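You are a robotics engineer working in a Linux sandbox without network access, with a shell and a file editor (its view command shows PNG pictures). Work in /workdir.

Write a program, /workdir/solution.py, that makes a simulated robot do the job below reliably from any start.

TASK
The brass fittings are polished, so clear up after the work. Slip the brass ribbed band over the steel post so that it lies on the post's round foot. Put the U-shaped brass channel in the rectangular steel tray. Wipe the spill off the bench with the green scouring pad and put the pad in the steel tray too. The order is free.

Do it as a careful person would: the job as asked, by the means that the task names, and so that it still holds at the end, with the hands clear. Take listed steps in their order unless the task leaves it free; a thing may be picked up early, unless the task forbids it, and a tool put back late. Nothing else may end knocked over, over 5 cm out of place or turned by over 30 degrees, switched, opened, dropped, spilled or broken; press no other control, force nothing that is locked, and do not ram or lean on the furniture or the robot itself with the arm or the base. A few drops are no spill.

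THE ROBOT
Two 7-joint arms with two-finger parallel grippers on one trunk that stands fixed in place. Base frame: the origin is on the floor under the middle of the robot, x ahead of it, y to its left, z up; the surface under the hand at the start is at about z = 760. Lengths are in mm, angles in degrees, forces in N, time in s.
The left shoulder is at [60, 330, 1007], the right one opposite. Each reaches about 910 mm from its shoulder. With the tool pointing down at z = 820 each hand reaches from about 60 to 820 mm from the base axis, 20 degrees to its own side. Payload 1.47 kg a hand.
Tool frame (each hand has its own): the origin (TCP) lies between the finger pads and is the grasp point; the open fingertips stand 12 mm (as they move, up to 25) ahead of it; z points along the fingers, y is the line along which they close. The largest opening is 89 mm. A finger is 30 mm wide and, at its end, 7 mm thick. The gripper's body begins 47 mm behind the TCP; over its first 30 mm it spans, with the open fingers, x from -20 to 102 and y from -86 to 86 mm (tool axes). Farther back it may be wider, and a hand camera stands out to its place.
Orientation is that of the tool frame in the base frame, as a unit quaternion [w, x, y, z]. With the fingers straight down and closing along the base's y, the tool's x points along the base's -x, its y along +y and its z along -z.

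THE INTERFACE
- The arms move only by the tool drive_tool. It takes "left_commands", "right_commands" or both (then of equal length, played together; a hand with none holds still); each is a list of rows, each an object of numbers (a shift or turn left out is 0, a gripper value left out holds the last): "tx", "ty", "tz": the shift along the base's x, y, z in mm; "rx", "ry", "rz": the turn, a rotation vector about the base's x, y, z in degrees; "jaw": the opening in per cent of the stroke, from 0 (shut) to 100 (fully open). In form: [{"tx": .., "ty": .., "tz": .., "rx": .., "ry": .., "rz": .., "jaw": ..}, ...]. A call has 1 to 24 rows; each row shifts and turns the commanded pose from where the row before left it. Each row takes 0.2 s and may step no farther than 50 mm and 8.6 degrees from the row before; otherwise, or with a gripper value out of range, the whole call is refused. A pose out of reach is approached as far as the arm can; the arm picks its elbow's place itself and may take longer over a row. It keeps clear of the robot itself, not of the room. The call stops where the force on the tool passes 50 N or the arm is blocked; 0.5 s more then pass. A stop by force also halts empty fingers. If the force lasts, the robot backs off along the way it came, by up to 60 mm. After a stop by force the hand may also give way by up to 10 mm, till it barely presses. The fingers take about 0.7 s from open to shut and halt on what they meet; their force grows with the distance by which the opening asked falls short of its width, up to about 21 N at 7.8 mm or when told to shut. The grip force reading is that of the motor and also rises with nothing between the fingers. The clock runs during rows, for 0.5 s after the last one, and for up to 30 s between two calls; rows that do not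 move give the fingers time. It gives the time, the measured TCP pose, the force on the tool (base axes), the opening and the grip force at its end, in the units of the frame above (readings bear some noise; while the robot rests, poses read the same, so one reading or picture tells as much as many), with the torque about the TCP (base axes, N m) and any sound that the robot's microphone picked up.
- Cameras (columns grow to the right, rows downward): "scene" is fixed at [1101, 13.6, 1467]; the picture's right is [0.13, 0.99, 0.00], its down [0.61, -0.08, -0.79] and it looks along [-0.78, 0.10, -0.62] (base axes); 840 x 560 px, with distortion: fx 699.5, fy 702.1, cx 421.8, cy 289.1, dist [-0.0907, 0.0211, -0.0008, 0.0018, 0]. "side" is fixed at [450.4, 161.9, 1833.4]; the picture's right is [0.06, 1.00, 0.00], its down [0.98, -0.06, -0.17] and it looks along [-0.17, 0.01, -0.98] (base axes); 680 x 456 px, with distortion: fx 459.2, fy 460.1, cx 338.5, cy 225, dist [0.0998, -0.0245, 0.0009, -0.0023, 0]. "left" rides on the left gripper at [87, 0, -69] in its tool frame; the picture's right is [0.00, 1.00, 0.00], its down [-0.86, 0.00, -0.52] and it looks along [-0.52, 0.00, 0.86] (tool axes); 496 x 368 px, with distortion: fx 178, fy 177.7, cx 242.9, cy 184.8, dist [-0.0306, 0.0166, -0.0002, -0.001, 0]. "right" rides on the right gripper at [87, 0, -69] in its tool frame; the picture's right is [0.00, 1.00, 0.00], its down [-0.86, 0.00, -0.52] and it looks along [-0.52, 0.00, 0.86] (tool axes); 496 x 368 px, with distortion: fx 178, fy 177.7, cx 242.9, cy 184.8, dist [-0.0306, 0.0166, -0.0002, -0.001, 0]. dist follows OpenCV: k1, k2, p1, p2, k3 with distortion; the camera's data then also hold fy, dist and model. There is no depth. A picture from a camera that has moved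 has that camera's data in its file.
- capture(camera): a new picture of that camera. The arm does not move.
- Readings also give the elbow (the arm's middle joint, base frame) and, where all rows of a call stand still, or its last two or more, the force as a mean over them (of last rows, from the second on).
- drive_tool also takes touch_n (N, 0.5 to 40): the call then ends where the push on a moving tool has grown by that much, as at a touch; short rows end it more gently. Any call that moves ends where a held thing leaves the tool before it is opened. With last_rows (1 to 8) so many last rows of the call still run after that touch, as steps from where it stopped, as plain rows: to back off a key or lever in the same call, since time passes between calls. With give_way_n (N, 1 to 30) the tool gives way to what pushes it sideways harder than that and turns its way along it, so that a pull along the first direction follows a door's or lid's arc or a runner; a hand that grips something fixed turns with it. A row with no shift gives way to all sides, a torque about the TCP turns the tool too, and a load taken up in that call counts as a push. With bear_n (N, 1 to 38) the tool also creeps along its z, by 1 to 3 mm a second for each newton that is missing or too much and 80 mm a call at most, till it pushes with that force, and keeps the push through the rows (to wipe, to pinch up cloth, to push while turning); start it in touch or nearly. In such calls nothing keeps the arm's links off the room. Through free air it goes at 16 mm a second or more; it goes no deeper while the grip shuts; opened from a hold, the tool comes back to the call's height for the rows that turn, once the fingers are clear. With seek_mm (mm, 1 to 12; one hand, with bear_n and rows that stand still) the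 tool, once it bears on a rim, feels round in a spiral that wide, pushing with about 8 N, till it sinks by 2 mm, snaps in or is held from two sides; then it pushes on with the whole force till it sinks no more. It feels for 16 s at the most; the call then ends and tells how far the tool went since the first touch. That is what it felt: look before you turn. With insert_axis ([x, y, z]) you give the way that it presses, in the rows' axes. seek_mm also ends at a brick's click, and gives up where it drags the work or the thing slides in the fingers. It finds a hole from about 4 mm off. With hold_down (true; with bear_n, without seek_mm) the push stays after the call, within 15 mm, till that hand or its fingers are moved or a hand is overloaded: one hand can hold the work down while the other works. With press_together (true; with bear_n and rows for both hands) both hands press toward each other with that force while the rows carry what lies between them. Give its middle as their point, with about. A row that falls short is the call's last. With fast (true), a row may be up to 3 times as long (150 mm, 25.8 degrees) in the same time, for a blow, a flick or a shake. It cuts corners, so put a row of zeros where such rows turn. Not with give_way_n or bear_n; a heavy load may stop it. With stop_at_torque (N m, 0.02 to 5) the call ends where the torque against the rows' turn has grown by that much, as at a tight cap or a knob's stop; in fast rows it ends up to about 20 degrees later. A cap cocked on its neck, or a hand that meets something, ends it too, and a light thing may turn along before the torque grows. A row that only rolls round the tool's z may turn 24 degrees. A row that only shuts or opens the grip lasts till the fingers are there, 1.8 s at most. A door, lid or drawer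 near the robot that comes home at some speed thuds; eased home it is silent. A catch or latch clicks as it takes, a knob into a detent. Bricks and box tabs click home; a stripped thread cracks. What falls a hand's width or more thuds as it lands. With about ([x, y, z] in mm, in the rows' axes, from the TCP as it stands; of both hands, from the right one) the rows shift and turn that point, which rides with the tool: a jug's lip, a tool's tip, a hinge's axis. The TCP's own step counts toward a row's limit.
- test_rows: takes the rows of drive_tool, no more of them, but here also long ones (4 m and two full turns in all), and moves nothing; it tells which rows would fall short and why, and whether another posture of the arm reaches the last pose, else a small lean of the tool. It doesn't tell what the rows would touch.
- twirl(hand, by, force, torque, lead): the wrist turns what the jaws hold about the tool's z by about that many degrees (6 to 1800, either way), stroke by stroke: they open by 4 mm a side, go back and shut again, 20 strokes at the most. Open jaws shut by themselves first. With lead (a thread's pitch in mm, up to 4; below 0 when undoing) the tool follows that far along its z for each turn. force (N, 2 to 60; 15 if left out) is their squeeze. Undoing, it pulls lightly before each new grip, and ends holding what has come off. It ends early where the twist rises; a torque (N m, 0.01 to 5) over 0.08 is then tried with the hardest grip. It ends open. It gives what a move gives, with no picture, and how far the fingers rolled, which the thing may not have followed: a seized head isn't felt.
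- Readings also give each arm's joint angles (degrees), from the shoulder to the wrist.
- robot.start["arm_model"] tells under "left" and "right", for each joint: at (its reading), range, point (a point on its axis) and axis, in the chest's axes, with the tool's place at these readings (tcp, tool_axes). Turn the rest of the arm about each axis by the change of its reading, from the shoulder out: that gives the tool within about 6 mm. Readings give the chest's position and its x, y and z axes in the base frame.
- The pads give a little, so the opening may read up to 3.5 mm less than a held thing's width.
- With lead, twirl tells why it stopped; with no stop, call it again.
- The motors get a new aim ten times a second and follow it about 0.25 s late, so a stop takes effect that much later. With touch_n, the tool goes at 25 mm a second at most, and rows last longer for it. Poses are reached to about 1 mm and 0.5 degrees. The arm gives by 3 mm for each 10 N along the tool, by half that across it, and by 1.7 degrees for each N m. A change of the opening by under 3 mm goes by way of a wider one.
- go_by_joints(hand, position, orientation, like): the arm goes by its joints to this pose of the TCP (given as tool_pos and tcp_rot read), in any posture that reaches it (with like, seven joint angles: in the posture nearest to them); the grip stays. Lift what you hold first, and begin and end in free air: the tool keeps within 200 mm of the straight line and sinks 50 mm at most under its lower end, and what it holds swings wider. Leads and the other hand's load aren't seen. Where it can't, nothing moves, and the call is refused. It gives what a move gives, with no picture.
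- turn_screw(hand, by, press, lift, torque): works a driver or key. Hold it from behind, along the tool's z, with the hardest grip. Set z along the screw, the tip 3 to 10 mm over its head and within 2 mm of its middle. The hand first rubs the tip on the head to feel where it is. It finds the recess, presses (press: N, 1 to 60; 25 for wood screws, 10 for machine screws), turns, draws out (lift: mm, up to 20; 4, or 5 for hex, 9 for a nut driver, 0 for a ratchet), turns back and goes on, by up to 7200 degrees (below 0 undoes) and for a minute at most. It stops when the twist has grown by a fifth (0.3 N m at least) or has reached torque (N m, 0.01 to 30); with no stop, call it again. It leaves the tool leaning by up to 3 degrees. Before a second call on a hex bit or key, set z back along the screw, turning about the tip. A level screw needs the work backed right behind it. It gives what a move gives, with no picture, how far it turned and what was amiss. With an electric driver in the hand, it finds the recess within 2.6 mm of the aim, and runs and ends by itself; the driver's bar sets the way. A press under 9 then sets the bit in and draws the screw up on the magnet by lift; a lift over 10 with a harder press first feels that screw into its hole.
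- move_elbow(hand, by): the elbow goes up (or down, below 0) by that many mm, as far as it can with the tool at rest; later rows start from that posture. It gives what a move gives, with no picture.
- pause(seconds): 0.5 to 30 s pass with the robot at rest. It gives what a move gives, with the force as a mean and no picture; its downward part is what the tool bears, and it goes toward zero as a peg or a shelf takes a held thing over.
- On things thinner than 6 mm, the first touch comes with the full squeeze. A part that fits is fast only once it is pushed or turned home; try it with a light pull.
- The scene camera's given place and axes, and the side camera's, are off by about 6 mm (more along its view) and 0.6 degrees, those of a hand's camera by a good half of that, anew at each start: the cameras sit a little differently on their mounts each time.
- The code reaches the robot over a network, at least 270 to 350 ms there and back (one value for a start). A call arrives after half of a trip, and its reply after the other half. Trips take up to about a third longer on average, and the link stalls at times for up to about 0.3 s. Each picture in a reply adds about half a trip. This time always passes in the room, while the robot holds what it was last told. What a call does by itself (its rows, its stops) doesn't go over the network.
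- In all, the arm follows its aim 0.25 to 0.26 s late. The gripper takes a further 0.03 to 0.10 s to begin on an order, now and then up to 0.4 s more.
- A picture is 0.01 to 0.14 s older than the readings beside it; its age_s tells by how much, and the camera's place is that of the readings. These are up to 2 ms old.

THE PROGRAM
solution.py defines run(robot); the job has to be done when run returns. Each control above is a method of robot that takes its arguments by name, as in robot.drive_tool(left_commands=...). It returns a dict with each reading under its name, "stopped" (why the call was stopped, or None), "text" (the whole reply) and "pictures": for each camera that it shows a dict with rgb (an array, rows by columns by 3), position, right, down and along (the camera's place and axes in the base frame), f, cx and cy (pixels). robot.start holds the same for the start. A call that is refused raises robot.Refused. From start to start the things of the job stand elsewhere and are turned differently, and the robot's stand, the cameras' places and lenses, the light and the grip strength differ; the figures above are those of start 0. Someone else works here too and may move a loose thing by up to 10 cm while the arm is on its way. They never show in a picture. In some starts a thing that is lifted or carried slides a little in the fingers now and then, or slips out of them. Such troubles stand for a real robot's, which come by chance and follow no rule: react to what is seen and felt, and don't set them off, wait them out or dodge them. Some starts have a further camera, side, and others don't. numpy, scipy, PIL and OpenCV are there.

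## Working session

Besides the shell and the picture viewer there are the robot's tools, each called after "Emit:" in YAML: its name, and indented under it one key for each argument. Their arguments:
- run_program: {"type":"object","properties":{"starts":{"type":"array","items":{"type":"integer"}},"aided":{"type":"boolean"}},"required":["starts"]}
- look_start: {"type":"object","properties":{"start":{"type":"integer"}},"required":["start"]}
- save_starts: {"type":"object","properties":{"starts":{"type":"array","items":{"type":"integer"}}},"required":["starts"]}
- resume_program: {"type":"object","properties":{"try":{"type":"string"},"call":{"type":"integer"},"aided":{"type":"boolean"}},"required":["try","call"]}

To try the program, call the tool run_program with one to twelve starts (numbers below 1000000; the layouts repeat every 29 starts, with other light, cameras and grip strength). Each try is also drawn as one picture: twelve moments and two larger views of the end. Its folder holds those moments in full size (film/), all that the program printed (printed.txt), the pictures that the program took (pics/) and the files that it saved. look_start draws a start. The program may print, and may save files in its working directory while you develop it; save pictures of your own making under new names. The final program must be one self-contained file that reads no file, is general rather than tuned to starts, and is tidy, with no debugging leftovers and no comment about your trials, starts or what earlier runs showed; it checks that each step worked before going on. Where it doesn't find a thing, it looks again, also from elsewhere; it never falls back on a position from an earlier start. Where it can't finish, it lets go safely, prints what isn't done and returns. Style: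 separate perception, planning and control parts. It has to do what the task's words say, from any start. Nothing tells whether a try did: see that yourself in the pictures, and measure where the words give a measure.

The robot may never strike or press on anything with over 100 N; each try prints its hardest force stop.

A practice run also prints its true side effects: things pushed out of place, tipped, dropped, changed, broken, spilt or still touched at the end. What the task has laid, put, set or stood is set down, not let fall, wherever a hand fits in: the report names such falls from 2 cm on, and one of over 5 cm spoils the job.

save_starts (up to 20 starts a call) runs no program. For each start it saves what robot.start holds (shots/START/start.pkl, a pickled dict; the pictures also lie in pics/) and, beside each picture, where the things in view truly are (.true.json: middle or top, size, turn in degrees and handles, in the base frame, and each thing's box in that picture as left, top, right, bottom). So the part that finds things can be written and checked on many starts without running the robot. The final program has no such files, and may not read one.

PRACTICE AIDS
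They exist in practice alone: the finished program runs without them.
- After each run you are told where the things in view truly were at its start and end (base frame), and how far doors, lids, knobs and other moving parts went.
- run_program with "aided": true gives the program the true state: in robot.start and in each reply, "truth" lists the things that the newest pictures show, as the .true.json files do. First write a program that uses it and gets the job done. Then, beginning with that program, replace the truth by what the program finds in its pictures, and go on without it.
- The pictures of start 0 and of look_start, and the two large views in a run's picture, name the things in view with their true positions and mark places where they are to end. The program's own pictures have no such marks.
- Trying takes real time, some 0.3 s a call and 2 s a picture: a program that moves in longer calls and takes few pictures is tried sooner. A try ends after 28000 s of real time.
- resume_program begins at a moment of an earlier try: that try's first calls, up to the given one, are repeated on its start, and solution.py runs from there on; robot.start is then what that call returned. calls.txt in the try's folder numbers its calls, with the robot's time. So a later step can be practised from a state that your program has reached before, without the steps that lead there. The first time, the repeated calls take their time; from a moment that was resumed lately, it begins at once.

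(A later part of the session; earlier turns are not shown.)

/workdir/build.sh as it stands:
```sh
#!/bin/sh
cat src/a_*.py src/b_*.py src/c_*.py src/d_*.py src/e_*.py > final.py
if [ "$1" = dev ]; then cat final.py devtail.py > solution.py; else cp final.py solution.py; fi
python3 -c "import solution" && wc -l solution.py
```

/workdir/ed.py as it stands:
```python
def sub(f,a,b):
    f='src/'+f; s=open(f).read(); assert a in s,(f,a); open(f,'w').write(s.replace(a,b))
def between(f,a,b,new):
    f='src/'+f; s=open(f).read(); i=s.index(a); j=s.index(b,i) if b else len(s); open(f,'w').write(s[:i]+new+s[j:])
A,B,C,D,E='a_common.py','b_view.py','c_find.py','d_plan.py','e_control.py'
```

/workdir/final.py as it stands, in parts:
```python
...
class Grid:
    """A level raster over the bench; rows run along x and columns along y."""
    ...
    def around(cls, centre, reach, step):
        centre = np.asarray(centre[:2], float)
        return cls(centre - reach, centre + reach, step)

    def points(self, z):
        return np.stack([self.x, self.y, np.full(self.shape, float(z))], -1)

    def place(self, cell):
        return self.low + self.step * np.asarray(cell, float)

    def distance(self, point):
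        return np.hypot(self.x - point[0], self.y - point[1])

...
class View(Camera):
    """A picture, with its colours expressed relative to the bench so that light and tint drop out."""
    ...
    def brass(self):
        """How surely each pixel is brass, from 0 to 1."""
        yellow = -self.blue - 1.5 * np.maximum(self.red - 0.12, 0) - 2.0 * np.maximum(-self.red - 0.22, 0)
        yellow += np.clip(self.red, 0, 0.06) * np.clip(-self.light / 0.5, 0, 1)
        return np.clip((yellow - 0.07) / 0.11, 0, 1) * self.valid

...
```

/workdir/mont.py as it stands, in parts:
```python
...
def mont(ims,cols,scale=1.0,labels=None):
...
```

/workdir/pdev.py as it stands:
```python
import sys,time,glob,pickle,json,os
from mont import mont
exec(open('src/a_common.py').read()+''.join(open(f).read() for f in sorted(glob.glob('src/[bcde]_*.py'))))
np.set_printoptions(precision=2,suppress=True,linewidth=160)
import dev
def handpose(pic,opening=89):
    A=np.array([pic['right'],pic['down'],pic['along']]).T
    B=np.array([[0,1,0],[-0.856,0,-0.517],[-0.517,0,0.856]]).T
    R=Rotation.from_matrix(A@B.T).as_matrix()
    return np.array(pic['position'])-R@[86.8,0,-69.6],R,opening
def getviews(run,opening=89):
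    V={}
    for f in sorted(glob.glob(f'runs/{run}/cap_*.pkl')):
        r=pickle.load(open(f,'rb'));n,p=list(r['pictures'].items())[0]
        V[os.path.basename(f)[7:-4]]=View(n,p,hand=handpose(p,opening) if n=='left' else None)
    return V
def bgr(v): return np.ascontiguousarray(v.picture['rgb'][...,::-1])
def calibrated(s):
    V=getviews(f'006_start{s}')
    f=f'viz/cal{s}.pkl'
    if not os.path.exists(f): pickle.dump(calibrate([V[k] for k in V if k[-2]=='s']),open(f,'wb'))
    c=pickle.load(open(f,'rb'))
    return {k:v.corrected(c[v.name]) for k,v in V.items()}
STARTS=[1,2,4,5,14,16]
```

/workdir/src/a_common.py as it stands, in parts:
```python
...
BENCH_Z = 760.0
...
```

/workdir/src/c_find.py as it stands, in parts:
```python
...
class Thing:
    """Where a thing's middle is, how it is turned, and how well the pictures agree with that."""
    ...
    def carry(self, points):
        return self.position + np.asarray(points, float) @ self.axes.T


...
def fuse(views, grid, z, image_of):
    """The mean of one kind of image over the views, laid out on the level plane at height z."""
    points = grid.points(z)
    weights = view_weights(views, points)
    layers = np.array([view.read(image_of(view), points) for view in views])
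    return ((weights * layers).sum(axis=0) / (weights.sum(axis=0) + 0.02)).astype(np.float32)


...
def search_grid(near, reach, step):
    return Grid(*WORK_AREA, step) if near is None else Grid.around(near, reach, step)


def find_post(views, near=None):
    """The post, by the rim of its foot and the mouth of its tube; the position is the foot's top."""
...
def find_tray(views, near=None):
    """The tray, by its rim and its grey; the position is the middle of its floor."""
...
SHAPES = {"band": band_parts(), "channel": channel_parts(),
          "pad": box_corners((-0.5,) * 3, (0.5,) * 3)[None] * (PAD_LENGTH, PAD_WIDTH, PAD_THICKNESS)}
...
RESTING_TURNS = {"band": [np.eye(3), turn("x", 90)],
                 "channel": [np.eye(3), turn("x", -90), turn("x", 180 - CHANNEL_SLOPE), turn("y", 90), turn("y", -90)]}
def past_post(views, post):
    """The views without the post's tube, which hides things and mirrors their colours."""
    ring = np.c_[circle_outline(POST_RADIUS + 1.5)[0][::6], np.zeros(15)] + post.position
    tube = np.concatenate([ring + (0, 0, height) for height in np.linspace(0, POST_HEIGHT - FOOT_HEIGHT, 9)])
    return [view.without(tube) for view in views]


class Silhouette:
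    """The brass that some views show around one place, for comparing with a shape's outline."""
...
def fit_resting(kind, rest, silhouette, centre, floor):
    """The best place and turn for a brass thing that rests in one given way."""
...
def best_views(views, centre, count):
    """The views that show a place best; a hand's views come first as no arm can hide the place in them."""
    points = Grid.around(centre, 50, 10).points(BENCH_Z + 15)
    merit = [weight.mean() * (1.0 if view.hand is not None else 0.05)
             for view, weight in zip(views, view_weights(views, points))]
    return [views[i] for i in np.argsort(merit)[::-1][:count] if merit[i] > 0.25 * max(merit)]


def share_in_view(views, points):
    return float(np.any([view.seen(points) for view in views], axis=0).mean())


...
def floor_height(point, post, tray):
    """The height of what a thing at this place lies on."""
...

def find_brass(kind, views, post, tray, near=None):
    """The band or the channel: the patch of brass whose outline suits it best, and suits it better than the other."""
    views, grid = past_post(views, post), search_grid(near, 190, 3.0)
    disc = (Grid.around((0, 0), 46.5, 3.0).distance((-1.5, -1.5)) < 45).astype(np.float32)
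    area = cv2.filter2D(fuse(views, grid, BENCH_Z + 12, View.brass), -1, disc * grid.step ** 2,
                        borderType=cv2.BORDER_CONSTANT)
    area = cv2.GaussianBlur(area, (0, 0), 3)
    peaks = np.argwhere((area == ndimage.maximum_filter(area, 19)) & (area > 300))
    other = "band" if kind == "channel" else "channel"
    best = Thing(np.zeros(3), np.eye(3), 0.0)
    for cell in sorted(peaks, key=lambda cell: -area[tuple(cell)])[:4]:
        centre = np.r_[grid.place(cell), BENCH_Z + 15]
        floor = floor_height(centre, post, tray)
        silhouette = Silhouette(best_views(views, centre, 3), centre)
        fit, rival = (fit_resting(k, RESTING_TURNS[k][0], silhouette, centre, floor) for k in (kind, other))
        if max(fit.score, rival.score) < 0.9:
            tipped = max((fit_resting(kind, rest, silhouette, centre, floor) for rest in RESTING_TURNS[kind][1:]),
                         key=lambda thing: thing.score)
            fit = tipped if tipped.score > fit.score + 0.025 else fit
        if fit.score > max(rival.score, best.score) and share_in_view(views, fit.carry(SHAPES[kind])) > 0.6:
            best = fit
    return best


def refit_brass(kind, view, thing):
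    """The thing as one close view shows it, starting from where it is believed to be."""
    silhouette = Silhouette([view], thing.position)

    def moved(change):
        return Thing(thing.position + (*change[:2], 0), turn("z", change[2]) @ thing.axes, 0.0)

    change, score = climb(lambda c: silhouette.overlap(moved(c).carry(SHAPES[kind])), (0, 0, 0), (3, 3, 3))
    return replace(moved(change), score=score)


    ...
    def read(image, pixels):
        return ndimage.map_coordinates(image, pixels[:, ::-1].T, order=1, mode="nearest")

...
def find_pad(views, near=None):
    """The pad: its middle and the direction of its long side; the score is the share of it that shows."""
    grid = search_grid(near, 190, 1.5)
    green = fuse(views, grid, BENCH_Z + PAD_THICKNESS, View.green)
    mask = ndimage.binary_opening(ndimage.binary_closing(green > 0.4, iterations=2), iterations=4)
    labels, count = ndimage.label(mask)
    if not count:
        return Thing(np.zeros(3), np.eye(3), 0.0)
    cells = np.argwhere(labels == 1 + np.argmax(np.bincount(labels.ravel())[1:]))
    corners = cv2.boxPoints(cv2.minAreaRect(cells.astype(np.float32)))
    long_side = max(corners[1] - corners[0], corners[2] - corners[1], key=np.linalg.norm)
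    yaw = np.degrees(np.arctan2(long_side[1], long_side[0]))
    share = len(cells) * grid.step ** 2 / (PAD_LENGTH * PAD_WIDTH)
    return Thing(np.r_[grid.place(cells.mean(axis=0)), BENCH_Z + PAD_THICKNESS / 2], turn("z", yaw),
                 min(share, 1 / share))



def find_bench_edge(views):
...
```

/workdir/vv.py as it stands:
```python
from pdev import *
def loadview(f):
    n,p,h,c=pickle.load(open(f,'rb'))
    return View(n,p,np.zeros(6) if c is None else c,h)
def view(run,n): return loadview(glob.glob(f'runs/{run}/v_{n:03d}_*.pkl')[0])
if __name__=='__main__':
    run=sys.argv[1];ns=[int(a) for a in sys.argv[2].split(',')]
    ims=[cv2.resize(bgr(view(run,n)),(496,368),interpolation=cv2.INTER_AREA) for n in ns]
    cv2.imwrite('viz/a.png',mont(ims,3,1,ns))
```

```bash
cd /workdir && cat > t8.py <<'EOF'
from vv import *
# tone of every brass candidate in the surveys
def surveys():
    for s in STARTS:
        V=calibrated(s); yield f'006_{s}',[V[k] for k in V if k[-2]=='s']
    for d in sorted(glob.glob('runs/00[7-9]_*')+glob.glob('runs/01*')):
        fs=sorted(glob.glob(d+'/v_*.pkl'))
        L=[l.split()[0] for l in open(d+'/log.txt') if l.strip()]
        last=[f for f in fs[-6:]]
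        V=[loadview(f) for f in last]
        yield d[5:]+'_end',V
if __name__=='__main__':
  for name,S in surveys():
    post,tray=find_post(S),find_tray(S)
    views,grid=past_post(S,post),search_grid(None,190,3.0)
    disc = (Grid.around((0, 0), 46.5, 3.0).distance((-1.5, -1.5)) < 45).astype(np.float32)
    area = cv2.filter2D(fuse(views, grid, BENCH_Z + 12, View.brass), -1, disc * grid.step ** 2,borderType=cv2.BORDER_CONSTANT)
    area = cv2.GaussianBlur(area, (0, 0), 3)
    peaks = np.argwhere((area == ndimage.maximum_filter(area, 19)) & (area > 300))
    print(name)
    for cell in sorted(peaks, key=lambda cell: -area[tuple(cell)])[:6]:
        c=np.r_[grid.place(cell), BENCH_Z + 15]
        sil=Silhouette(best_views(views,c,3),c)
        R=[];L=[];B=[]
        for v,low,b,val in sil.windows:
            crop=np.s_[low[1]:low[1]+b.shape[0],low[0]:low[0]+b.shape[1]]
            R+=list(v.red[crop][b>0.5]);L+=list(v.light[crop][b>0.5]);B+=list(v.blue[crop][b>0.5])
        fl=floor_height(c,post,tray)
        sc=[fit_resting(k,RESTING_TURNS[k][0],sil,c,fl).score for k in ('band','channel')]
        print('   ',c[:2],f'area {area[tuple(cell)]:.0f} red {np.median(R):.3f} blue {np.median(B):.2f} light {np.median(L):.2f} n {len(R)} views {[w[0].name for w in sil.windows]}',np.array(sc))
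EOF
python3 t8.py
```

```text
006_1
    [ 858. -370.] area 4158 red 0.106 blue -0.29 light 0.04 n 767 views ['scene'] [0.88 0.86]
    [417. 341.] area 4144 red 0.029 blue -0.27 light -0.39 n 4212 views ['left', 'left', 'left'] [0.56 0.97]
    [ 261. -424.] area 3012 red 0.063 blue -0.08 light -0.92 n 4 views ['left'] [0.01 0.01]
    [405. 500.] area 2051 red 0.049 blue -0.21 light -0.67 n 2396 views ['left', 'left', 'left'] [0.91 0.49]
    [ 291. -148.] area 489 red 0.110 blue -0.15 light -1.29 n 434 views ['left', 'left', 'left'] [0.34 0.33]
006_2
    [414. 320.] area 4791 red 0.025 blue -0.28 light -0.38 n 4214 views ['left', 'left', 'left'] [0.61 0.99]
    [ 795. -307.] area 3512 red 0.122 blue -0.11 light -1.03 n 70 views ['left'] [0.74 0.7 ]
    [558. 227.] area 2330 red 0.050 blue -0.20 light -0.69 n 2777 views ['left', 'left', 'left'] [0.91 0.54]
    [ 288. -139.] area 546 red 0.113 blue -0.17 light -1.29 n 568 views ['left', 'left', 'left'] [0.4 0.4]
    [ 282. -319.] area 515 red 0.103 blue -0.13 light -1.18 n 400 views ['left', 'left'] [0.59 0.57]
006_4
    [390. 317.] area 4354 red 0.030 blue -0.27 light -0.44 n 3973 views ['left', 'left', 'left'] [0.57 0.98]
    [ 801. -388.] area 3793 red 0.149 blue -0.16 light -1.16 n 153 views ['left'] [0.76 0.71]
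    [504. 470.] area 2104 red 0.053 blue -0.21 light -0.65 n 3049 views ['left', 'left', 'left'] [0.92 0.51]
    [ 294. -424.] area 1996 red 0.067 blue -0.11 light -1.22 n 6 views ['left'] [0. 0.]
    [ 285. -334.] area 1705 red 0.102 blue -0.12 light -1.13 n 262 views ['left', 'left'] [0.48 0.47]
006_5
    [351. 299.] area 4561 red 0.029 blue -0.29 light -0.58 n 4336 views ['left', 'left', 'left'] [0.65 0.99]
    [477. 464.] area 2089 red 0.053 blue -0.21 light -0.66 n 2732 views ['left', 'left', 'left'] [0.95 0.46]
    [ 744. -310.] area 1654 red 0.107 blue -0.41 light 0.04 n 1481 views ['left'] [0.76 0.87]
    [ 753. -109.] area 418 red 0.086 blue -0.14 light -1.37 n 401 views ['scene'] [0.13 0.19]
    [807. 659.] area 345 red 0.105 blue -0.22 light -1.45 n 187 views ['left', 'scene'] [0.16 0.15]
    [798. 503.] area 331 red 0.041 blue -0.12 light -0.91 n 5 views ['left', 'left'] [0. 0.]
006_14
    [531. 212.] area 4180 red 0.021 blue -0.26 light -0.44 n 4669 views ['left', 'left', 'left'] [0.52 0.98]
    [558. 479.] area 2041 red 0.049 blue -0.21 light -0.65 n 3455 views ['left', 'left', 'left'] [0.92 0.52]
    [ 285. -124.] area 478 red 0.116 blue -0.16 light -1.23 n 485 views ['left', 'left', 'left'] [0.37 0.37]
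006_16
    [564. 206.] area 4388 red 0.019 blue -0.27 light -0.27 n 5296 views ['left', 'left', 'left'] [0.54 0.98]
    [ 804. -313.] area 3919 red 0.124 blue -0.12 light -1.06 n 37 views ['left'] [0.66 0.6 ]
    [378. 578.] area 2353 red 0.055 blue -0.22 light -0.71 n 2384 views ['left', 'left', 'left'] [0.94 0.58]
    [ 270. -448.] area 1327 red 0.084 blue -0.12 light -0.88 n 47 views ['left'] [0.   0.74]
    [ 282. -316.] area 768 red 0.105 blue -0.15 light -1.14 n 440 views ['left', 'left'] [0.61 0.6 ]
    [ 279. -139.] area 578 red 0.110 blue -0.17 light -1.17 n 482 views ['left', 'left', 'left'] [0.34 0.35]
007_start0_end
    [ 342. -157.] area 3886 red 0.022 blue -0.28 light -0.25 n 1506 views ['left'] [0.6  0.98]
    [501.  38.] area 1899 red 0.046 blue -0.20 light -0.71 n 1635 views ['left', 'left', 'left'] [0.86 0.63]
    [834. -88.] area 1053 red 0.072 blue -0.09 light -1.74 n 324 views ['left'] [0.31 0.39]
007_start16_end
    [ 801. -313.] area 4018 red nan blue nan light nan n 0 views ['left'] [0. 0.]
    [435. -97.] area 3864 red 0.025 blue -0.29 light -0.68 n 2535 views ['left', 'left'] [0.56 0.95]
    [549.  92.] area 2048 red 0.050 blue -0.20 light -0.73 n 2357 views ['left', 'left', 'left'] [0.9  0.68]
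    [ 267. -451.] area 1317 red 0.103 blue -0.16 light -0.40 n 2149 views ['left', 'scene'] [0.47 0.58]
    [ 282. -319.] area 860 red 0.110 blue -0.16 light -1.14 n 509 views ['left', 'left'] [0.65 0.62]
    [ 276. -139.] area 551 red 0.114 blue -0.17 light -1.23 n 453 views ['left', 'left', 'left'] [0.33 0.35]
008_start1_end
    [ 858. -370.] area 4114 red 0.106 blue -0.30 light 0.04 n 756 views ['scene'] [0.87 0.86]
    [ 444. -163.] area 3706 red 0.027 blue -0.29 light -0.86 n 2368 views ['left', 'left'] [0.56 0.9 ]
    [ 261. -424.] area 3005 red 0.031 blue -0.10 light -1.83 n 3 views ['left'] [0.02 0.02]
    [600.  41.] area 1531 red 0.049 blue -0.21 light -0.68 n 1589 views ['left', 'left', 'left'] [0.89 0.69]
    [ 291. -151.] area 473 red 0.111 blue -0.15 light -1.27 n 436 views ['left', 'left', 'left'] [0.33 0.32]
008_start2_end
    [ 426. -130.] area 4310 red 0.029 blue -0.29 light -1.01 n 2437 views ['left', 'left'] [0.62 0.94]
    [ 798. -307.] area 3511 red 0.119 blue -0.12 light -1.07 n 86 views ['left'] [0.78 0.74]
    [552.  86.] area 2051 red 0.049 blue -0.20 light -0.70 n 2281 views ['left', 'left', 'left'] [0.9  0.69]
    [ 288. -142.] area 525 red 0.109 blue -0.17 light -1.27 n 603 views ['left', 'left', 'left'] [0.39 0.38]
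    [ 282. -322.] area 480 red 0.100 blue -0.14 light -1.21 n 367 views ['left', 'left'] [0.57 0.55]
    [870. -16.] area 346 red 0.081 blue -0.10 light -1.65 n 48 views ['left'] [0.2  0.25]
008_start3_end
    [ 369. -127.] area 4240 red 0.037 blue -0.30 light -1.08 n 2064 views ['left', 'left'] [0.64 0.94]
    [ 753. -307.] area 3628 red 0.099 blue -0.41 light -0.01 n 1611 views ['left'] [0.75 0.88]
    [501.  86.] area 1932 red 0.056 blue -0.20 light -0.72 n 2035 views ['left', 'left', 'left'] [0.9  0.66]
    [ 867. -379.] area 1268 red 0.074 blue -0.35 light -1.27 n 259 views ['scene'] [0.33 0.45]
    [858. -31.] area 332 red 0.091 blue -0.10 light -1.51 n 305 views ['scene', 'left'] [0.14 0.15]
008_start4_end
    [ 372. -148.] area 4242 red 0.029 blue -0.29 light -1.01 n 2187 views ['left', 'left'] [0.61 0.9 ]
    [ 801. -388.] area 3774 red 0.145 blue -0.15 light -1.15 n 205 views ['left'] [0.78 0.76]
    [ 294. -424.] area 1964 red nan blue nan light nan n 0 views ['left'] [0. 0.]
    [552.  38.] area 1759 red 0.041 blue -0.18 light -0.73 n 1730 views ['left', 'left', 'left'] [0.85 0.6 ]
    [ 282. -334.] area 1725 red 0.103 blue -0.13 light -1.14 n 280 views ['left', 'left'] [0.5  0.49]
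numpy/_core/fromnumeric.py:3860: RuntimeWarning: Mean of empty slice.
  return _methods._mean(a, axis=axis, dtype=dtype,
numpy/_core/_methods.py:144: RuntimeWarning: invalid value encountered in scalar divide
  ret = ret.dtype.type(ret / rcount)
```

```bash
cd /workdir && python3 - <<'EOF'
from ed import *
between(C,'def find_brass(','def refit_brass','''def brass_patches(views, grid):
    """The middles of the largest patches of brass, leaving out those as orange as wood or polish."""
    disc = (Grid.around((0, 0), 46.5, grid.step).distance((-1.5, -1.5)) < 45).astype(np.float32) * grid.step ** 2
    area, redness = (cv2.GaussianBlur(cv2.filter2D(fuse(views, grid, BENCH_Z + 12, image_of), -1, disc,
                                                   borderType=cv2.BORDER_CONSTANT), (0, 0), 3)
                     for image_of in (View.brass, lambda view: view.brass() * view.red))
    peaks = np.argwhere((area == ndimage.maximum_filter(area, 19)) & (area > 500) & (redness < 0.078 * area))
    return [np.r_[grid.place(cell), BENCH_Z + 15] for cell in sorted(peaks, key=lambda cell: -area[tuple(cell)])[:4]]


def find_brass(kind, views, post, tray, near=None):
    """The band or the channel: the patch of brass whose outline suits it best, and suits it better than the other."""
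    views, other = past_post(views, post), "band" if kind == "channel" else "channel"
    best = Thing(np.zeros(3), np.eye(3), 0.0)
    for centre in brass_patches(views, search_grid(near, 190, 3.0)):
        floor = floor_height(centre, post, tray)
        silhouette = Silhouette(best_views(views, centre, 3), centre)
        fit, rival = (fit_resting(k, RESTING_TURNS[k][0], silhouette, centre, floor) for k in (kind, other))
        if max(fit.score, rival.score) < 0.9:
            tipped = max((fit_resting(kind, rest, silhouette, centre, floor) for rest in RESTING_TURNS[kind][1:]),
                         key=lambda thing: thing.score)
            fit = tipped if tipped.score > fit.score + 0.025 else fit
        if fit.score > max(rival.score, best.score) and share_in_view(views, fit.carry(SHAPES[kind])) > 0.6:
            best = fit
    return best


''')
sub(C,'''                 min(share, 1 / share))


''','''                 min(share, 1 / share))

''')
EOF
cat > t9.py <<'EOF'
from t8 import *
for name,S in surveys():
    post=find_post(S)
    views,grid=past_post(S,post),search_grid(None,190,3.0)
    disc = (Grid.around((0, 0), 46.5, grid.step).distance((-1.5, -1.5)) < 45).astype(np.float32) * grid.step ** 2
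    area, redness = (cv2.GaussianBlur(cv2.filter2D(fuse(views, grid, BENCH_Z + 12, image_of), -1, disc,borderType=cv2.BORDER_CONSTANT), (0, 0), 3) for image_of in (View.brass, lambda view: view.brass() * view.red))
    peaks = np.argwhere((area == ndimage.maximum_filter(area, 19)) & (area > 500))
    print(name,[f"{grid.place(c)} {area[tuple(c)]:.0f} {redness[tuple(c)]/area[tuple(c)]:.3f}" for c in peaks])
EOF
python3 t9.py; ./build.sh dev
```

```text
006_1 ['[ 261. -424.] 3012 0.102', '[405. 500.] 2051 0.053', '[417. 341.] 4144 0.035', '[ 858. -370.] 4158 0.110']
006_2 ['[ 282. -319.] 515 0.106', '[ 288. -139.] 546 0.119', '[414. 320.] 4791 0.040', '[558. 227.] 2330 0.054', '[ 795. -307.] 3512 0.105']
006_4 ['[ 285. -334.] 1705 0.102', '[ 294. -424.] 1996 0.103', '[390. 317.] 4354 0.041', '[504. 470.] 2104 0.052', '[ 801. -388.] 3793 0.096']
006_5 ['[351. 299.] 4561 0.051', '[477. 464.] 2089 0.060', '[ 744. -310.] 1654 0.116']
006_14 ['[531. 212.] 4180 0.026', '[558. 479.] 2041 0.049']
006_16 ['[ 270. -448.] 1327 0.069', '[ 279. -139.] 578 0.121', '[ 282. -316.] 768 0.106', '[378. 578.] 2353 0.056', '[564. 206.] 4388 0.028', '[ 804. -313.] 3919 0.097']
007_start0_end ['[ 342. -157.] 3886 0.028', '[501.  38.] 1899 0.049', '[834. -88.] 1053 0.077']
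007_start16_end ['[ 267. -451.] 1317 0.068', '[ 276. -139.] 551 0.121', '[ 282. -319.] 860 0.109', '[435. -97.] 3864 0.031', '[549.  92.] 2048 0.050', '[ 801. -313.] 4018 0.097']
008_start1_end ['[ 261. -424.] 3005 0.102', '[ 444. -163.] 3706 0.032', '[600.  41.] 1531 0.049', '[ 858. -370.] 4114 0.108']
008_start2_end ['[ 288. -142.] 525 0.115', '[ 426. -130.] 4310 0.034', '[552.  86.] 2051 0.052', '[ 798. -307.] 3511 0.105']
008_start3_end ['[ 369. -127.] 4240 0.043', '[501.  86.] 1932 0.055', '[ 753. -307.] 3628 0.114', '[ 867. -379.] 1268 0.081']
008_start4_end ['[ 282. -334.] 1725 0.102', '[ 294. -424.] 1964 0.104', '[ 372. -148.] 4242 0.029', '[552.  38.] 1759 0.042', '[ 801. -388.] 3774 0.095']
1483 solution.py
```

Emit:
run_program:
  starts: [5,6,7,8,9,10,11,12]
  aided: true

```text
start 5: the program ran to its end; ended at 361 s after 171 calls; force stops 0; side effects: none; picture: runs/009_start5/film.png
truly, at the start (base frame, mm): brass ribbed band middle [477.0, 463.0, 775.0], turned 134.0 degrees; ring post top [500.0, 90.0, 766.0], turned -90.0 degrees; brass channel middle [346.0, 300.0, 780.0], turned -144.0 degrees; steel tray middle [406.0, -181.0, 780.0], turned 3.0 degrees; scouring pad middle [620.0, 419.0, 765.0]; steel tray top [406.0, -181.0, 764.0], turned -87.0 degrees; ring post middle [500.0, 90.0, 843.0], turned -90.0 degrees; rusty plate middle [646.0, 68.0, 761.0], turned -90.0 degrees; angle iron middle [649.0, 241.0, 777.0], turned 171.0 degrees; stone chip middle [648.0, 315.0, 767.0], turned -33.0 degrees; stone chip middle [660.0, 280.0, 768.0], turned -59.0 degrees; scrap plate middle [646.0, 158.0, 761.0], turned -90.0 degrees; stone chip middle [668.0, 332.0, 764.0], turned -17.0 degrees
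truly, at the end (base frame, mm): brass ribbed band middle [499.0, 92.0, 781.0], turned 126.0 degrees; ring post top [500.0, 90.0, 766.0], turned -90.0 degrees; brass channel middle [347.0, -183.0, 784.0], turned -177.0 degrees; steel tray middle [406.0, -181.0, 780.0], turned 3.0 degrees; scouring pad middle [459.0, -186.0, 772.0]; steel tray top [406.0, -181.0, 764.0], turned -87.0 degrees; stone chip middle [658.0, 394.0, 763.0], turned -125.0 degrees; stone chip middle [659.0, 460.0, 764.0], turned -165.0 degrees; stone chip middle [648.0, 315.0, 767.0], turned -33.0 degrees; stone chip middle [668.0, 332.0, 764.0], turned -17.0 degrees; stone chip middle [660.0, 280.0, 768.0], turned -59.0 degrees; stone chip middle [701.0, 358.0, 763.0], turned -40.0 degrees; stone chip middle [715.0, 415.0, 762.0], turned -72.0 degrees; stone chip middle [695.0, 309.0, 763.0], turned 16.0 degrees; angle iron middle [649.0, 241.0, 777.0], turned 171.0 degrees; stone chip middle [717.0, 329.0, 763.0], turned -1.0 degrees
The job is done.

start 6: the program ran to its end; ended at 283 s after 141 calls; force stops 0; side effects: none; picture: runs/009_start6/film.png
truly, at the start (base frame, mm): brass ribbed band middle [551.0, 527.0, 775.0], turned -34.0 degrees; ring post top [550.0, 40.0, 766.0], turned -90.0 degrees; brass channel middle [401.0, 258.0, 780.0], turned 100.0 degrees; steel tray middle [450.0, -174.0, 780.0], turned 19.0 degrees; scouring pad middle [669.0, 369.0, 765.0]; steel tray top [450.0, -174.0, 764.0], turned -71.0 degrees; ring post middle [550.0, 40.0, 843.0], turned -90.0 degrees; stone chip middle [698.0, 266.0, 767.0], turned -33.0 degrees; stone chip middle [710.0, 230.0, 768.0], turned -59.0 degrees; stone chip middle [718.0, 282.0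, 764.0], turned -17.0 degrees; stone chip middle [709.0, 409.0, 765.0], turned -161.0 degrees; angle iron middle [699.0, 191.0, 777.0], turned 171.0 degrees
truly, at the end (base frame, mm): brass ribbed band middle [549.0, 41.0, 781.0], turned -44.0 degrees; ring post top [550.0, 40.0, 766.0], turned -90.0 degrees; brass channel middle [394.0, -194.0, 784.0], turned 20.0 degrees; steel tray middle [450.0, -174.0, 780.0], turned 19.0 degrees; scouring pad middle [490.0, -167.0, 772.0]; steel tray top [450.0, -174.0, 764.0], turned -71.0 degrees; stone chip middle [708.0, 410.0, 764.0], turned -168.0 degrees; stone chip middle [708.0, 344.0, 763.0], turned -125.0 degrees; stone chip middle [698.0, 266.0, 767.0], turned -33.0 degrees; stone chip middle [718.0, 282.0, 764.0], turned -17.0 degrees; sheet offcut middle [652.0, 652.0, 761.0], turned -90.0 degrees; stone chip middle [690.0, 628.0, 764.0], turned -32.0 degrees; stone chip middle [710.0, 230.0, 768.0], turned -59.0 degrees; stone chip middle [745.0, 259.0, 763.0], turned 16.0 degrees; angle iron middle [699.0, 191.0, 777.0], turned 171.0 degrees; stone chip middle [767.0, 279.0, 763.0], turned -1.0 degrees
The job is done.

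start 7: the program ran to its end; ended at 288 s after 137 calls; force stops 0; side effects: none; picture: runs/009_start7/film.png
truly, at the start (base frame, mm): brass ribbed band middle [537.0, 311.0, 775.0], turned 122.0 degrees; ring post top [550.0, 90.0, 766.0], turned -90.0 degrees; brass channel middle [403.0, 326.0, 780.0], turned -3.0 degrees; steel tray middle [477.0, -188.0, 780.0], turned -9.0 degrees; scouring pad middle [670.0, 419.0, 765.0]; steel tray top [477.0, -188.0, 764.0], turned -99.0 degrees; stone chip middle [698.0, 315.0, 767.0], turned -33.0 degrees; stone chip middle [708.0, 394.0, 763.0], turned -125.0 degrees; stone chip middle [718.0, 332.0, 764.0], turned -17.0 degrees; stone chip middle [709.0, 458.0, 765.0], turned -161.0 degrees; stone chip middle [710.0, 280.0, 768.0], turned -59.0 degrees; angle iron middle [699.0, 241.0, 777.0], turned 171.0 degrees; ring post middle [550.0, 90.0, 843.0], turned -90.0 degrees; stone chip middle [751.0, 358.0, 763.0], turned -40.0 degrees; stone chip middle [745.0, 309.0, 763.0], turned 16.0 degrees; stone chip middle [749.0, 277.0, 765.0], turned -80.0 degrees
truly, at the end (base frame, mm): brass ribbed band middle [551.0, 91.0, 781.0], turned 117.0 degrees; ring post top [550.0, 90.0, 766.0], turned -90.0 degrees; brass channel middle [421.0, -175.0, 784.0], turned -9.0 degrees; steel tray middle [477.0, -188.0, 780.0], turned -9.0 degrees; scouring pad middle [518.0, -191.0, 772.0]; steel tray top [477.0, -188.0, 764.0], turned -99.0 degrees; stone chip middle [708.0, 394.0, 763.0], turned -125.0 degrees; stone chip middle [709.0, 460.0, 764.0], turned -168.0 degrees; stone chip middle [698.0, 315.0, 767.0], turned -33.0 degrees; stone chip middle [718.0, 332.0, 764.0], turned -17.0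 degrees; stone chip middle [710.0, 280.0, 768.0], turned -59.0 degrees; stone chip middle [751.0, 358.0, 763.0], turned -40.0 degrees; angle iron middle [699.0, 241.0, 777.0], turned 171.0 degrees; stone chip middle [765.0, 415.0, 762.0], turned -72.0 degrees; stone chip middle [745.0, 309.0, 763.0], turned 16.0 degrees; stone chip middle [767.0, 329.0, 763.0], turned -1.0 degrees
truly, parts that move: brass bush slides from 0 (shut) to 20 (open) mm: 0 at the start, 0 to 0 on the way, 0 at the end
The job is done.

start 8: the program ran to its end; ended at 417 s after 208 calls; force stops 0; side effects: none; picture: runs/009_start8/film.png
truly, at the start (base frame, mm): brass ribbed band middle [449.0, 514.0, 775.0], turned 82.0 degrees; ring post top [550.0, 140.0, 766.0], turned -90.0 degrees; brass channel middle [548.0, 260.0, 780.0], turned 23.0 degrees; steel tray middle [467.0, -114.0, 780.0], turned -133.0 degrees; scouring pad middle [670.0, 469.0, 765.0]; steel tray top [467.0, -114.0, 764.0], turned 137.0 degrees; ring post middle [550.0, 140.0, 843.0], turned -90.0 degrees; stone chip middle [708.0, 444.0, 763.0], turned -125.0 degrees; stone chip middle [709.0, 508.0, 765.0], turned -161.0 degrees; stone chip middle [698.0, 365.0, 767.0], turned -33.0 degrees; stone chip middle [718.0, 382.0, 764.0], turned -17.0 degrees; stone chip middle [710.0, 330.0, 768.0], turned -59.0 degrees; angle iron middle [699.0, 291.0, 777.0], turned 171.0 degrees; stone chip middle [751.0, 408.0, 763.0], turned -40.0 degrees; stone chip middle [667.0, 717.0, 763.0], turned 69.0 degrees; stone chip middle [765.0, 465.0, 762.0], turned -72.0 degrees
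truly, at the end (base frame, mm): brass ribbed band middle [551.0, 143.0, 781.0], turned 81.0 degrees; ring post top [550.0, 140.0, 766.0], turned -90.0 degrees; brass channel middle [509.0, -68.0, 784.0], turned 48.0 degrees; steel tray middle [467.0, -114.0, 780.0], turned -133.0 degrees; scouring pad middle [438.0, -164.0, 771.0]; steel tray top [467.0, -114.0, 764.0], turned 137.0 degrees; stone chip middle [698.0, 365.0, 767.0], turned -33.0 degrees; stone chip middle [708.0, 444.0, 763.0], turned -125.0 degrees; stone chip middle [718.0, 382.0, 764.0], turned -17.0 degrees; stone chip middle [710.0, 330.0, 768.0], turned -59.0 degrees; stone chip middle [707.0, 514.0, 764.0], turned -178.0 degrees; angle iron middle [699.0, 291.0, 777.0], turned 171.0 degrees; ring post middle [550.0, 140.0, 843.0], turned -90.0 degrees; stone chip middle [751.0, 408.0, 763.0], turned -40.0 degrees; stone chip middle [745.0, 359.0, 763.0], turned 16.0 degrees; stone chip middle [749.0, 327.0, 765.0], turned -80.0 degrees
The job is done.

start 9: the program ran to its end; ended at 435 s after 208 calls; force stops 0; side effects: none; picture: runs/009_start9/film.png
truly, at the start (base frame, mm): brass ribbed band middle [460.0, 545.0, 775.0], turned -31.0 degrees; ring post top [550.0, 90.0, 766.0], turned -90.0 degrees; brass channel middle [363.0, 402.0, 780.0], turned -146.0 degrees; steel tray middle [459.0, -185.0, 780.0], turned -94.0 degrees; scouring pad middle [669.0, 419.0, 765.0]; steel tray top [459.0, -185.0, 764.0], turned 176.0 degrees; ring post middle [550.0, 90.0, 843.0], turned -90.0 degrees; stone chip middle [698.0, 316.0, 767.0], turned -33.0 degrees; stone chip middle [709.0, 459.0, 765.0], turned -161.0 degrees; stone chip middle [718.0, 332.0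, 764.0], turned -17.0 degrees; stone chip middle [710.0, 280.0, 768.0], turned -59.0 degrees; angle iron middle [699.0, 241.0, 777.0], turned 171.0 degrees; rusty plate middle [696.0, 68.0, 761.0], turned -90.0 degrees; stone chip middle [751.0, 358.0, 763.0], turned -40.0 degrees; stone chip middle [745.0, 309.0, 763.0], turned 16.0 degrees
truly, at the end (base frame, mm): brass ribbed band middle [549.0, 92.0, 781.0], turned -36.0 degrees; ring post top [550.0, 90.0, 766.0], turned -90.0 degrees; brass channel middle [464.0, -125.0, 784.0], turned 87.0 degrees; steel tray middle [459.0, -185.0, 780.0], turned -94.0 degrees; scouring pad middle [438.0, -226.0, 772.0]; steel tray top [459.0, -185.0, 764.0], turned 176.0 degrees; stone chip middle [708.0, 395.0, 763.0], turned -125.0 degrees; stone chip middle [707.0, 465.0, 764.0], turned -179.0 degrees; stone chip middle [698.0, 316.0, 767.0], turned -33.0 degrees; stone chip middle [718.0, 332.0, 764.0], turned -17.0 degrees; stone chip middle [710.0, 280.0, 768.0], turned -59.0 degrees; stone chip middle [751.0, 358.0, 763.0], turned -40.0 degrees; angle iron middle [699.0, 241.0, 777.0], turned 171.0 degrees; stone chip middle [745.0, 309.0, 763.0], turned 16.0 degrees; stone chip middle [767.0, 329.0, 763.0], turned -1.0 degrees; stone chip middle [749.0, 277.0, 765.0], turned -80.0 degrees
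The job is done.

start 10: the program ran to its end; ended at 304 s after 143 calls; force stops 0; side effects: none; picture: runs/009_start10/film.png
truly, at the start (base frame, mm): brass ribbed band middle [459.0, 405.0, 775.0], turned -59.0 degrees; ring post top [600.0, 90.0, 766.0], turned -90.0 degrees; brass channel middle [567.0, 282.0, 780.0], turned 92.0 degrees; steel tray middle [513.0, -164.0, 780.0], turned 120.0 degrees; scouring pad middle [720.0, 419.0, 765.0]; steel tray top [513.0, -164.0, 764.0], turned 30.0 degrees; ring post middle [600.0, 90.0, 843.0], turned -90.0 degrees; rusty plate middle [746.0, 67.0, 761.0], turned -90.0 degrees
truly, at the end (base frame, mm): brass ribbed band middle [599.0, 91.0, 781.0], turned -59.0 degrees; ring post top [600.0, 90.0, 766.0], turned -90.0 degrees; brass channel middle [484.0, -108.0, 784.0], turned -60.0 degrees; steel tray middle [513.0, -164.0, 780.0], turned 120.0 degrees; scouring pad middle [531.0, -209.0, 774.0]; steel tray top [513.0, -164.0, 764.0], turned 30.0 degrees; stone chip middle [758.0, 394.0, 763.0], turned -125.0 degrees; stone chip middle [758.0, 460.0, 764.0], turned -168.0 degrees; stone chip middle [748.0, 315.0, 767.0], turned -33.0 degrees; stone chip middle [768.0, 332.0, 764.0], turned -17.0 degrees; stone chip middle [760.0, 280.0, 768.0], turned -59.0 degrees; angle iron middle [749.0, 241.0, 777.0], turned 171.0 degrees; ring post middle [600.0, 90.0, 843.0], turned -90.0 degrees; stone chip middle [801.0, 358.0, 763.0], turned -40.0 degrees; stone chip middle [795.0, 309.0, 763.0], turned 16.0 degrees; stone chip middle [815.0, 414.0, 762.0], turned -72.0 degrees
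The job is done.

start 11: the program ran to its end; ended at 283 s after 140 calls; force stops 0; side effects: none; picture: runs/009_start11/film.png
truly, at the start (base frame, mm): brass ribbed band middle [554.0, 586.0, 775.0], turned -67.0 degrees; ring post top [550.0, 90.0, 766.0], turned -90.0 degrees; brass channel middle [539.0, 213.0, 780.0], turned -65.0 degrees; steel tray middle [425.0, -147.0, 780.0], turned 55.0 degrees; scouring pad middle [669.0, 419.0, 765.0]; steel tray top [425.0, -147.0, 764.0], turned -35.0 degrees; ring post middle [550.0, 90.0, 843.0], turned -90.0 degrees; stone chip middle [709.0, 459.0, 765.0], turned -161.0 degrees; stone chip middle [698.0, 316.0, 767.0], turned -33.0 degrees; stone chip middle [718.0, 332.0, 764.0], turned -17.0 degrees; stone chip middle [710.0, 280.0, 768.0], turned -59.0 degrees; stone chip middle [751.0, 358.0, 763.0], turned -40.0 degrees; angle iron middle [699.0, 241.0, 777.0], turned 171.0 degrees; stone chip middle [765.0, 415.0, 762.0], turned -72.0 degrees
truly, at the end (base frame, mm): brass ribbed band middle [551.0, 93.0, 781.0], turned -72.0 degrees; ring post top [550.0, 90.0, 766.0], turned -90.0 degrees; brass channel middle [460.0, -95.0, 784.0], turned -125.0 degrees; steel tray middle [425.0, -147.0, 780.0], turned 55.0 degrees; scouring pad middle [398.0, -197.0, 772.0]; steel tray top [425.0, -147.0, 764.0], turned -35.0 degrees; stone chip middle [708.0, 395.0, 763.0], turned -125.0 degrees; stone chip middle [709.0, 461.0, 764.0], turned -169.0 degrees; stone chip middle [698.0, 316.0, 767.0], turned -33.0 degrees; stone chip middle [718.0, 332.0, 764.0], turned -17.0 degrees; stone chip middle [710.0, 280.0, 768.0], turned -59.0 degrees; stone chip middle [751.0, 358.0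, 763.0], turned -40.0 degrees; angle iron middle [699.0, 241.0, 777.0], turned 171.0 degrees; stone chip middle [765.0, 415.0, 762.0], turned -72.0 degrees; stone chip middle [745.0, 309.0, 763.0], turned 16.0 degrees; stone chip middle [767.0, 329.0, 763.0], turned -1.0 degrees
The job is done.

start 12: the program ran to its end; ended at 284 s after 140 calls; force stops 0; side effects: none; picture: runs/009_start12/film.png
truly, at the start (base frame, mm): brass ribbed band middle [608.0, 405.0, 775.0], turned 8.0 degrees; ring post top [600.0, 140.0, 766.0], turned -90.0 degrees; brass channel middle [427.0, 483.0, 780.0], turned 161.0 degrees; steel tray middle [492.0, -93.0, 780.0], turned 44.0 degrees; scouring pad middle [719.0, 469.0, 765.0]; steel tray top [492.0, -93.0, 764.0], turned -46.0 degrees; ring post middle [600.0, 140.0, 843.0], turned -90.0 degrees; stone chip middle [758.0, 445.0, 763.0], turned -125.0 degrees; stone chip middle [748.0, 366.0, 767.0], turned -33.0 degrees; stone chip middle [759.0, 509.0, 765.0], turned -161.0 degrees; stone chip middle [768.0, 382.0, 764.0], turned -17.0 degrees; stone chip middle [760.0, 330.0, 768.0], turned -59.0 degrees; rusty plate middle [746.0, 118.0, 761.0], turned -90.0 degrees; angle iron middle [749.0, 291.0, 777.0], turned 171.0 degrees
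truly, at the end (base frame, mm): brass ribbed band middle [599.0, 143.0, 781.0], turned 24.0 degrees; ring post top [600.0, 140.0, 766.0], turned -90.0 degrees; brass channel middle [452.0, -134.0, 784.0], turned -135.0 degrees; steel tray middle [492.0, -93.0, 780.0], turned 44.0 degrees; scouring pad middle [532.0, -63.0, 771.0]; steel tray top [492.0, -93.0, 764.0], turned -46.0 degrees; stone chip middle [748.0, 366.0, 767.0], turned -33.0 degrees; ring post middle [600.0, 140.0, 843.0], turned -90.0 degrees; stone chip middle [758.0, 444.0, 763.0], turned -125.0 degrees; stone chip middle [760.0, 330.0, 768.0], turned -59.0 degrees; stone chip middle [768.0, 382.0, 764.0], turned -17.0 degrees; stone chip middle [759.0, 509.0, 764.0], turned -164.0 degrees; angle iron middle [749.0, 291.0, 777.0], turned 171.0 degrees; stone chip middle [801.0, 408.0, 763.0], turned -40.0 degrees; stone chip middle [795.0, 359.0, 763.0], turned 16.0 degrees; stone chip middle [799.0, 327.0, 765.0], turned -80.0 degrees
The job is done.
```

```bash
cd /workdir && for s in 5 6 7 8 9 10 11 12; do echo == $s $(grep -E "wet " runs/009_start$s/log.txt | awk '{print $2}'); grep -E "held|SETBACK|left the|REFUSED" runs/009_start$s/log.txt | cut -c1-170; grep -E "TRUTH (brass|steel|ring)" runs/009_start$s/log.txt | tail -n +4 | cut -c12-100 | tr '\n' ';'; echo; done
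```

```text
== 5 6980 1014 114 29
   held [500.1  96.  961.4] yaw -90 up 0.99 s=0.54 ERR [0.1 2.  1.4] -34 moved [-3.1 -0.   0.8] turned [-0.4 -2.2  0. ]
 ring post [500.0, 90.0, 843.0] -90.0; brass channel [348.0, -183.0, 833.0] -177.0; brass channel [347.0, -183.0, 784.0] -177.0; brass ribbed band [499.0, 223.0, 960.0] 124.0; brass ribbed band [500.0, 94.0, 960.0] 124.0; brass ribbed band [499.0, 92.0, 781.0] 126.0;
== 6 6720 1273 0
   held [549.6  43.7 962.1] yaw -90 up 0.99 s=0.61 ERR [-0.4  2.7  2.1] -46 moved [-0.1 -0.   1.3] turned [ 0.2 -2.9 -0. ]
 ring post [550.0, 40.0, 843.0] -90.0; brass channel [395.0, -194.0, 834.0] 20.0; brass channel [394.0, -194.0, 784.0] 20.0; brass ribbed band [548.0, 173.0, 959.0] -44.0; brass ribbed band [550.0, 41.0, 960.0] -44.0; brass ribbed band [549.0, 41.0, 781.0] -44.0;
== 7 6759 830 0
   held [550.5  94.1 960.9] yaw -85 up 0.99 s=0.59 ERR [0.5 2.1 0.9] -23 moved [-1.7 -0.   0.2] turned [ 0.3 -1.9 -0. ]
 ring post [550.0, 90.0, 843.0] -90.0; brass channel [420.0, -175.0, 835.0] -9.0; brass channel [421.0, -175.0, 784.0] -9.0; brass ribbed band [539.0, 223.0, 960.0] 117.0; brass ribbed band [550.0, 92.0, 960.0] 118.0; brass ribbed band [551.0, 91.0, 781.0] 117.0;
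== 8 6867 486 86 126 135 0
   held [548.6 148.4 963.3] yaw -81 up 0.98 s=0.60 ERR [-1.4  2.4  1.3] 18 moved [-5.8 -0.   2.9] turned [ 7.2 -6.  -0.4]
 ring post [550.0, 140.0, 843.0] -90.0; brass channel [509.0, -68.0, 830.0] 47.0; brass channel [509.0, -68.0, 784.0] 48.0; brass ribbed band [527.0, 272.0, 960.0] 81.0; brass ribbed band [550.0, 146.0, 962.0] 81.0; brass ribbed band [551.0, 143.0, 781.0] 81.0;
== 9 6929 535 76 64 76 0
   held [549.9  93.  962.2] yaw -85 up 0.99 s=0.60 ERR [-0.1  1.   1.2] -49 moved [-0.4 -0.   1.4] turned [-0.5 -2.9  0. ]
 ring post [550.0, 90.0, 843.0] -90.0; brass channel [466.0, -126.0, 835.0] 87.0; brass channel [464.0, -125.0, 784.0] 87.0; brass ribbed band [538.0, 222.0, 962.0] -36.0; brass ribbed band [550.0, 92.0, 961.0] -36.0; brass ribbed band [549.0, 92.0, 781.0] -36.0;
== 10 6745 1081 0
   held [598.7  96.  960.5] yaw -80 up 0.99 s=0.64 ERR [-0.3  2.   1.5] -20 moved [-2.6  0.  -0.1] turned [ 0.1 -2.4 -0. ]
 ring post [600.0, 90.0, 843.0] -90.0; brass channel [483.0, -108.0, 835.0] -60.0; brass channel [484.0, -108.0, 784.0] -60.0; brass ribbed band [576.0, 222.0, 960.0] -60.0; brass ribbed band [599.0, 94.0, 959.0] -60.0; brass ribbed band [599.0, 91.0, 781.0] -59.0;
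== 11 6898 1383 0
   held [549.9  94.  961.7] yaw -85 up 1.00 s=0.57 ERR [0.9 1.  0.7] -13 moved [-0.7  0.   0.9] turned [-0.4 -1.7  0. ]
 ring post [550.0, 90.0, 843.0] -90.0; brass channel [459.0, -94.0, 835.0] -125.0; brass channel [460.0, -95.0, 784.0] -125.0; brass ribbed band [539.0, 223.0, 961.0] -72.0; brass ribbed band [549.0, 93.0, 961.0] -72.0; brass ribbed band [551.0, 93.0, 781.0] -72.0;
== 12 6643 1067 0
   held [599.3 143.4 960.3] yaw -75 up 0.99 s=0.60 ERR [0.3 1.4 1.3] 82 moved [-1.2 -0.  -0.4] turned [ 0.1 -2.9 -0. ]
 ring post [600.0, 140.0, 843.0] -90.0; brass channel [452.0, -133.0, 831.0] -135.0; brass channel [452.0, -134.0, 784.0] -135.0; brass ribbed band [565.0, 267.0, 959.0] 24.0; brass ribbed band [599.0, 142.0, 959.0] 23.0; brass ribbed band [599.0, 143.0, 781.0] 24.0;
```

```bash
cd /workdir && grep -E -B6 -A2 "wet " runs/009_start8/log.txt | grep -E "capture|wet |plan_strokes" | cut -c1-200; grep -E -B6 -A2 "wet " runs/009_start9/log.txt | grep -E "capture|wet |plan_strokes" | cut -c1-200
```

```text
86 capture left
88 capture left
   wet 6867 seen 1.00
   plan_strokes [0.5s] [Pose(([380.5, 282.7, 792. ]), yaw=(-104.99999999999999), tilt=(0.0)), Pose(([366.8, 184.1, 792. ]), yaw=(-104.99999999999999), tilt=(0.0)), Pose(([405.9, 282.8, 792. ]), yaw=(-
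103 capture left
105 capture left
   wet 486 seen 1.00
   plan_strokes [0.3s] [Pose(([475. , 257.1, 792. ]), yaw=(-150.0), tilt=(0.0)), Pose(([422.6, 213.8, 792. ]), yaw=(-150.0), tilt=(0.0)), Pose(([486.6, 237.6, 792. ]), yaw=(-150.0), tilt=(0.0)), Pose(
116 capture left
118 capture left
   wet 86 seen 0.99
   plan_strokes [0.1s] [Pose(([445.6, 229.8, 792. ]), yaw=(-120.0), tilt=(0.0)), Pose(([439.1, 201.6, 792. ]), yaw=(-120.0), tilt=(0.0)), Pose(([460.4, 221.3, 792. ]), yaw=(-120.0), tilt=(0.0))]
127 capture left
129 capture left
   wet 126 seen 0.99
   plan_strokes [0.2s] [Pose(([445.5, 232.9, 792. ]), yaw=(-119.99999999999997), tilt=(0.0)), Pose(([438. , 200.7, 792. ]), yaw=(-119.99999999999997), tilt=(0.0)), Pose(([462.1, 223.3, 792. ]), yaw=(-
138 capture left
140 capture left
   wet 135 seen 1.00
181 capture left
183 capture left
   wet 0 seen 1.00
84 capture left
86 capture left
   wet 6929 seen 1.00
   plan_strokes [0.6s] [Pose(([380.5, 232.7, 792. ]), yaw=(-105.00000000000001), tilt=(0.0)), Pose(([366.7, 133.9, 792. ]), yaw=(-105.00000000000001), tilt=(0.0)), Pose(([405.5, 231.7, 792. ]), yaw=(-
101 capture left
103 capture left
   wet 535 seen 1.00
   plan_strokes [0.4s] [Pose(([386.1, 245.3, 792. ]), yaw=(-119.99999999999999), tilt=(0.0)), Pose(([382.4, 214.7, 792. ]), yaw=(-119.99999999999999), tilt=(0.0)), Pose(([407. , 233.2, 792. ]), yaw=(-
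120 capture left
122 capture left
   wet 76 seen 1.00
   plan_strokes [0.2s] [Pose(([432.7, 168.6, 792. ]), yaw=(-104.99999999999999), tilt=(0.0)), Pose(([433.5, 140.8, 792. ]), yaw=(-104.99999999999999), tilt=(0.0)), Pose(([448.1, 164.5, 792. ]), yaw=(-
131 capture left
133 capture left
   wet 64 seen 1.00
   plan_strokes [0.1s] [Pose(([433.4, 168.4, 792. ]), yaw=(-104.99999999999997), tilt=(0.0)), Pose(([434.2, 141.6, 792. ]), yaw=(-104.99999999999997), tilt=(0.0)), Pose(([448.4, 164.4, 792. ]), yaw=(-
143 capture left
145 capture left
   wet 76 seen 1.00
183 capture left
185 capture left
   wet 0 seen 1.00
```

```bash
cd /workdir && cat > t10.py <<'EOF'
from vv import *
def panel(run,ns,c,r=90):
    out=[]
    g=Grid.around(c,r,0.5)
    for n in ns:
        v=view(run,n)
        im=v.read(bgr(v).astype(np.float32),g.points(760))
        out.append(np.clip((im-60)*1.8,0,255).astype(np.uint8))
    return out
ims=panel('009_start8',[86,127,129,138,140,181,183],(430,220))+[np.zeros((360,360,3),np.uint8)]+panel('009_start9',[84,131,133,143,145,183,185],(430,170))
cv2.imwrite('viz/a.png',mont(ims,4,1,list(range(len(ims)))))
EOF
python3 t10.py
```

```text
(no output)
```

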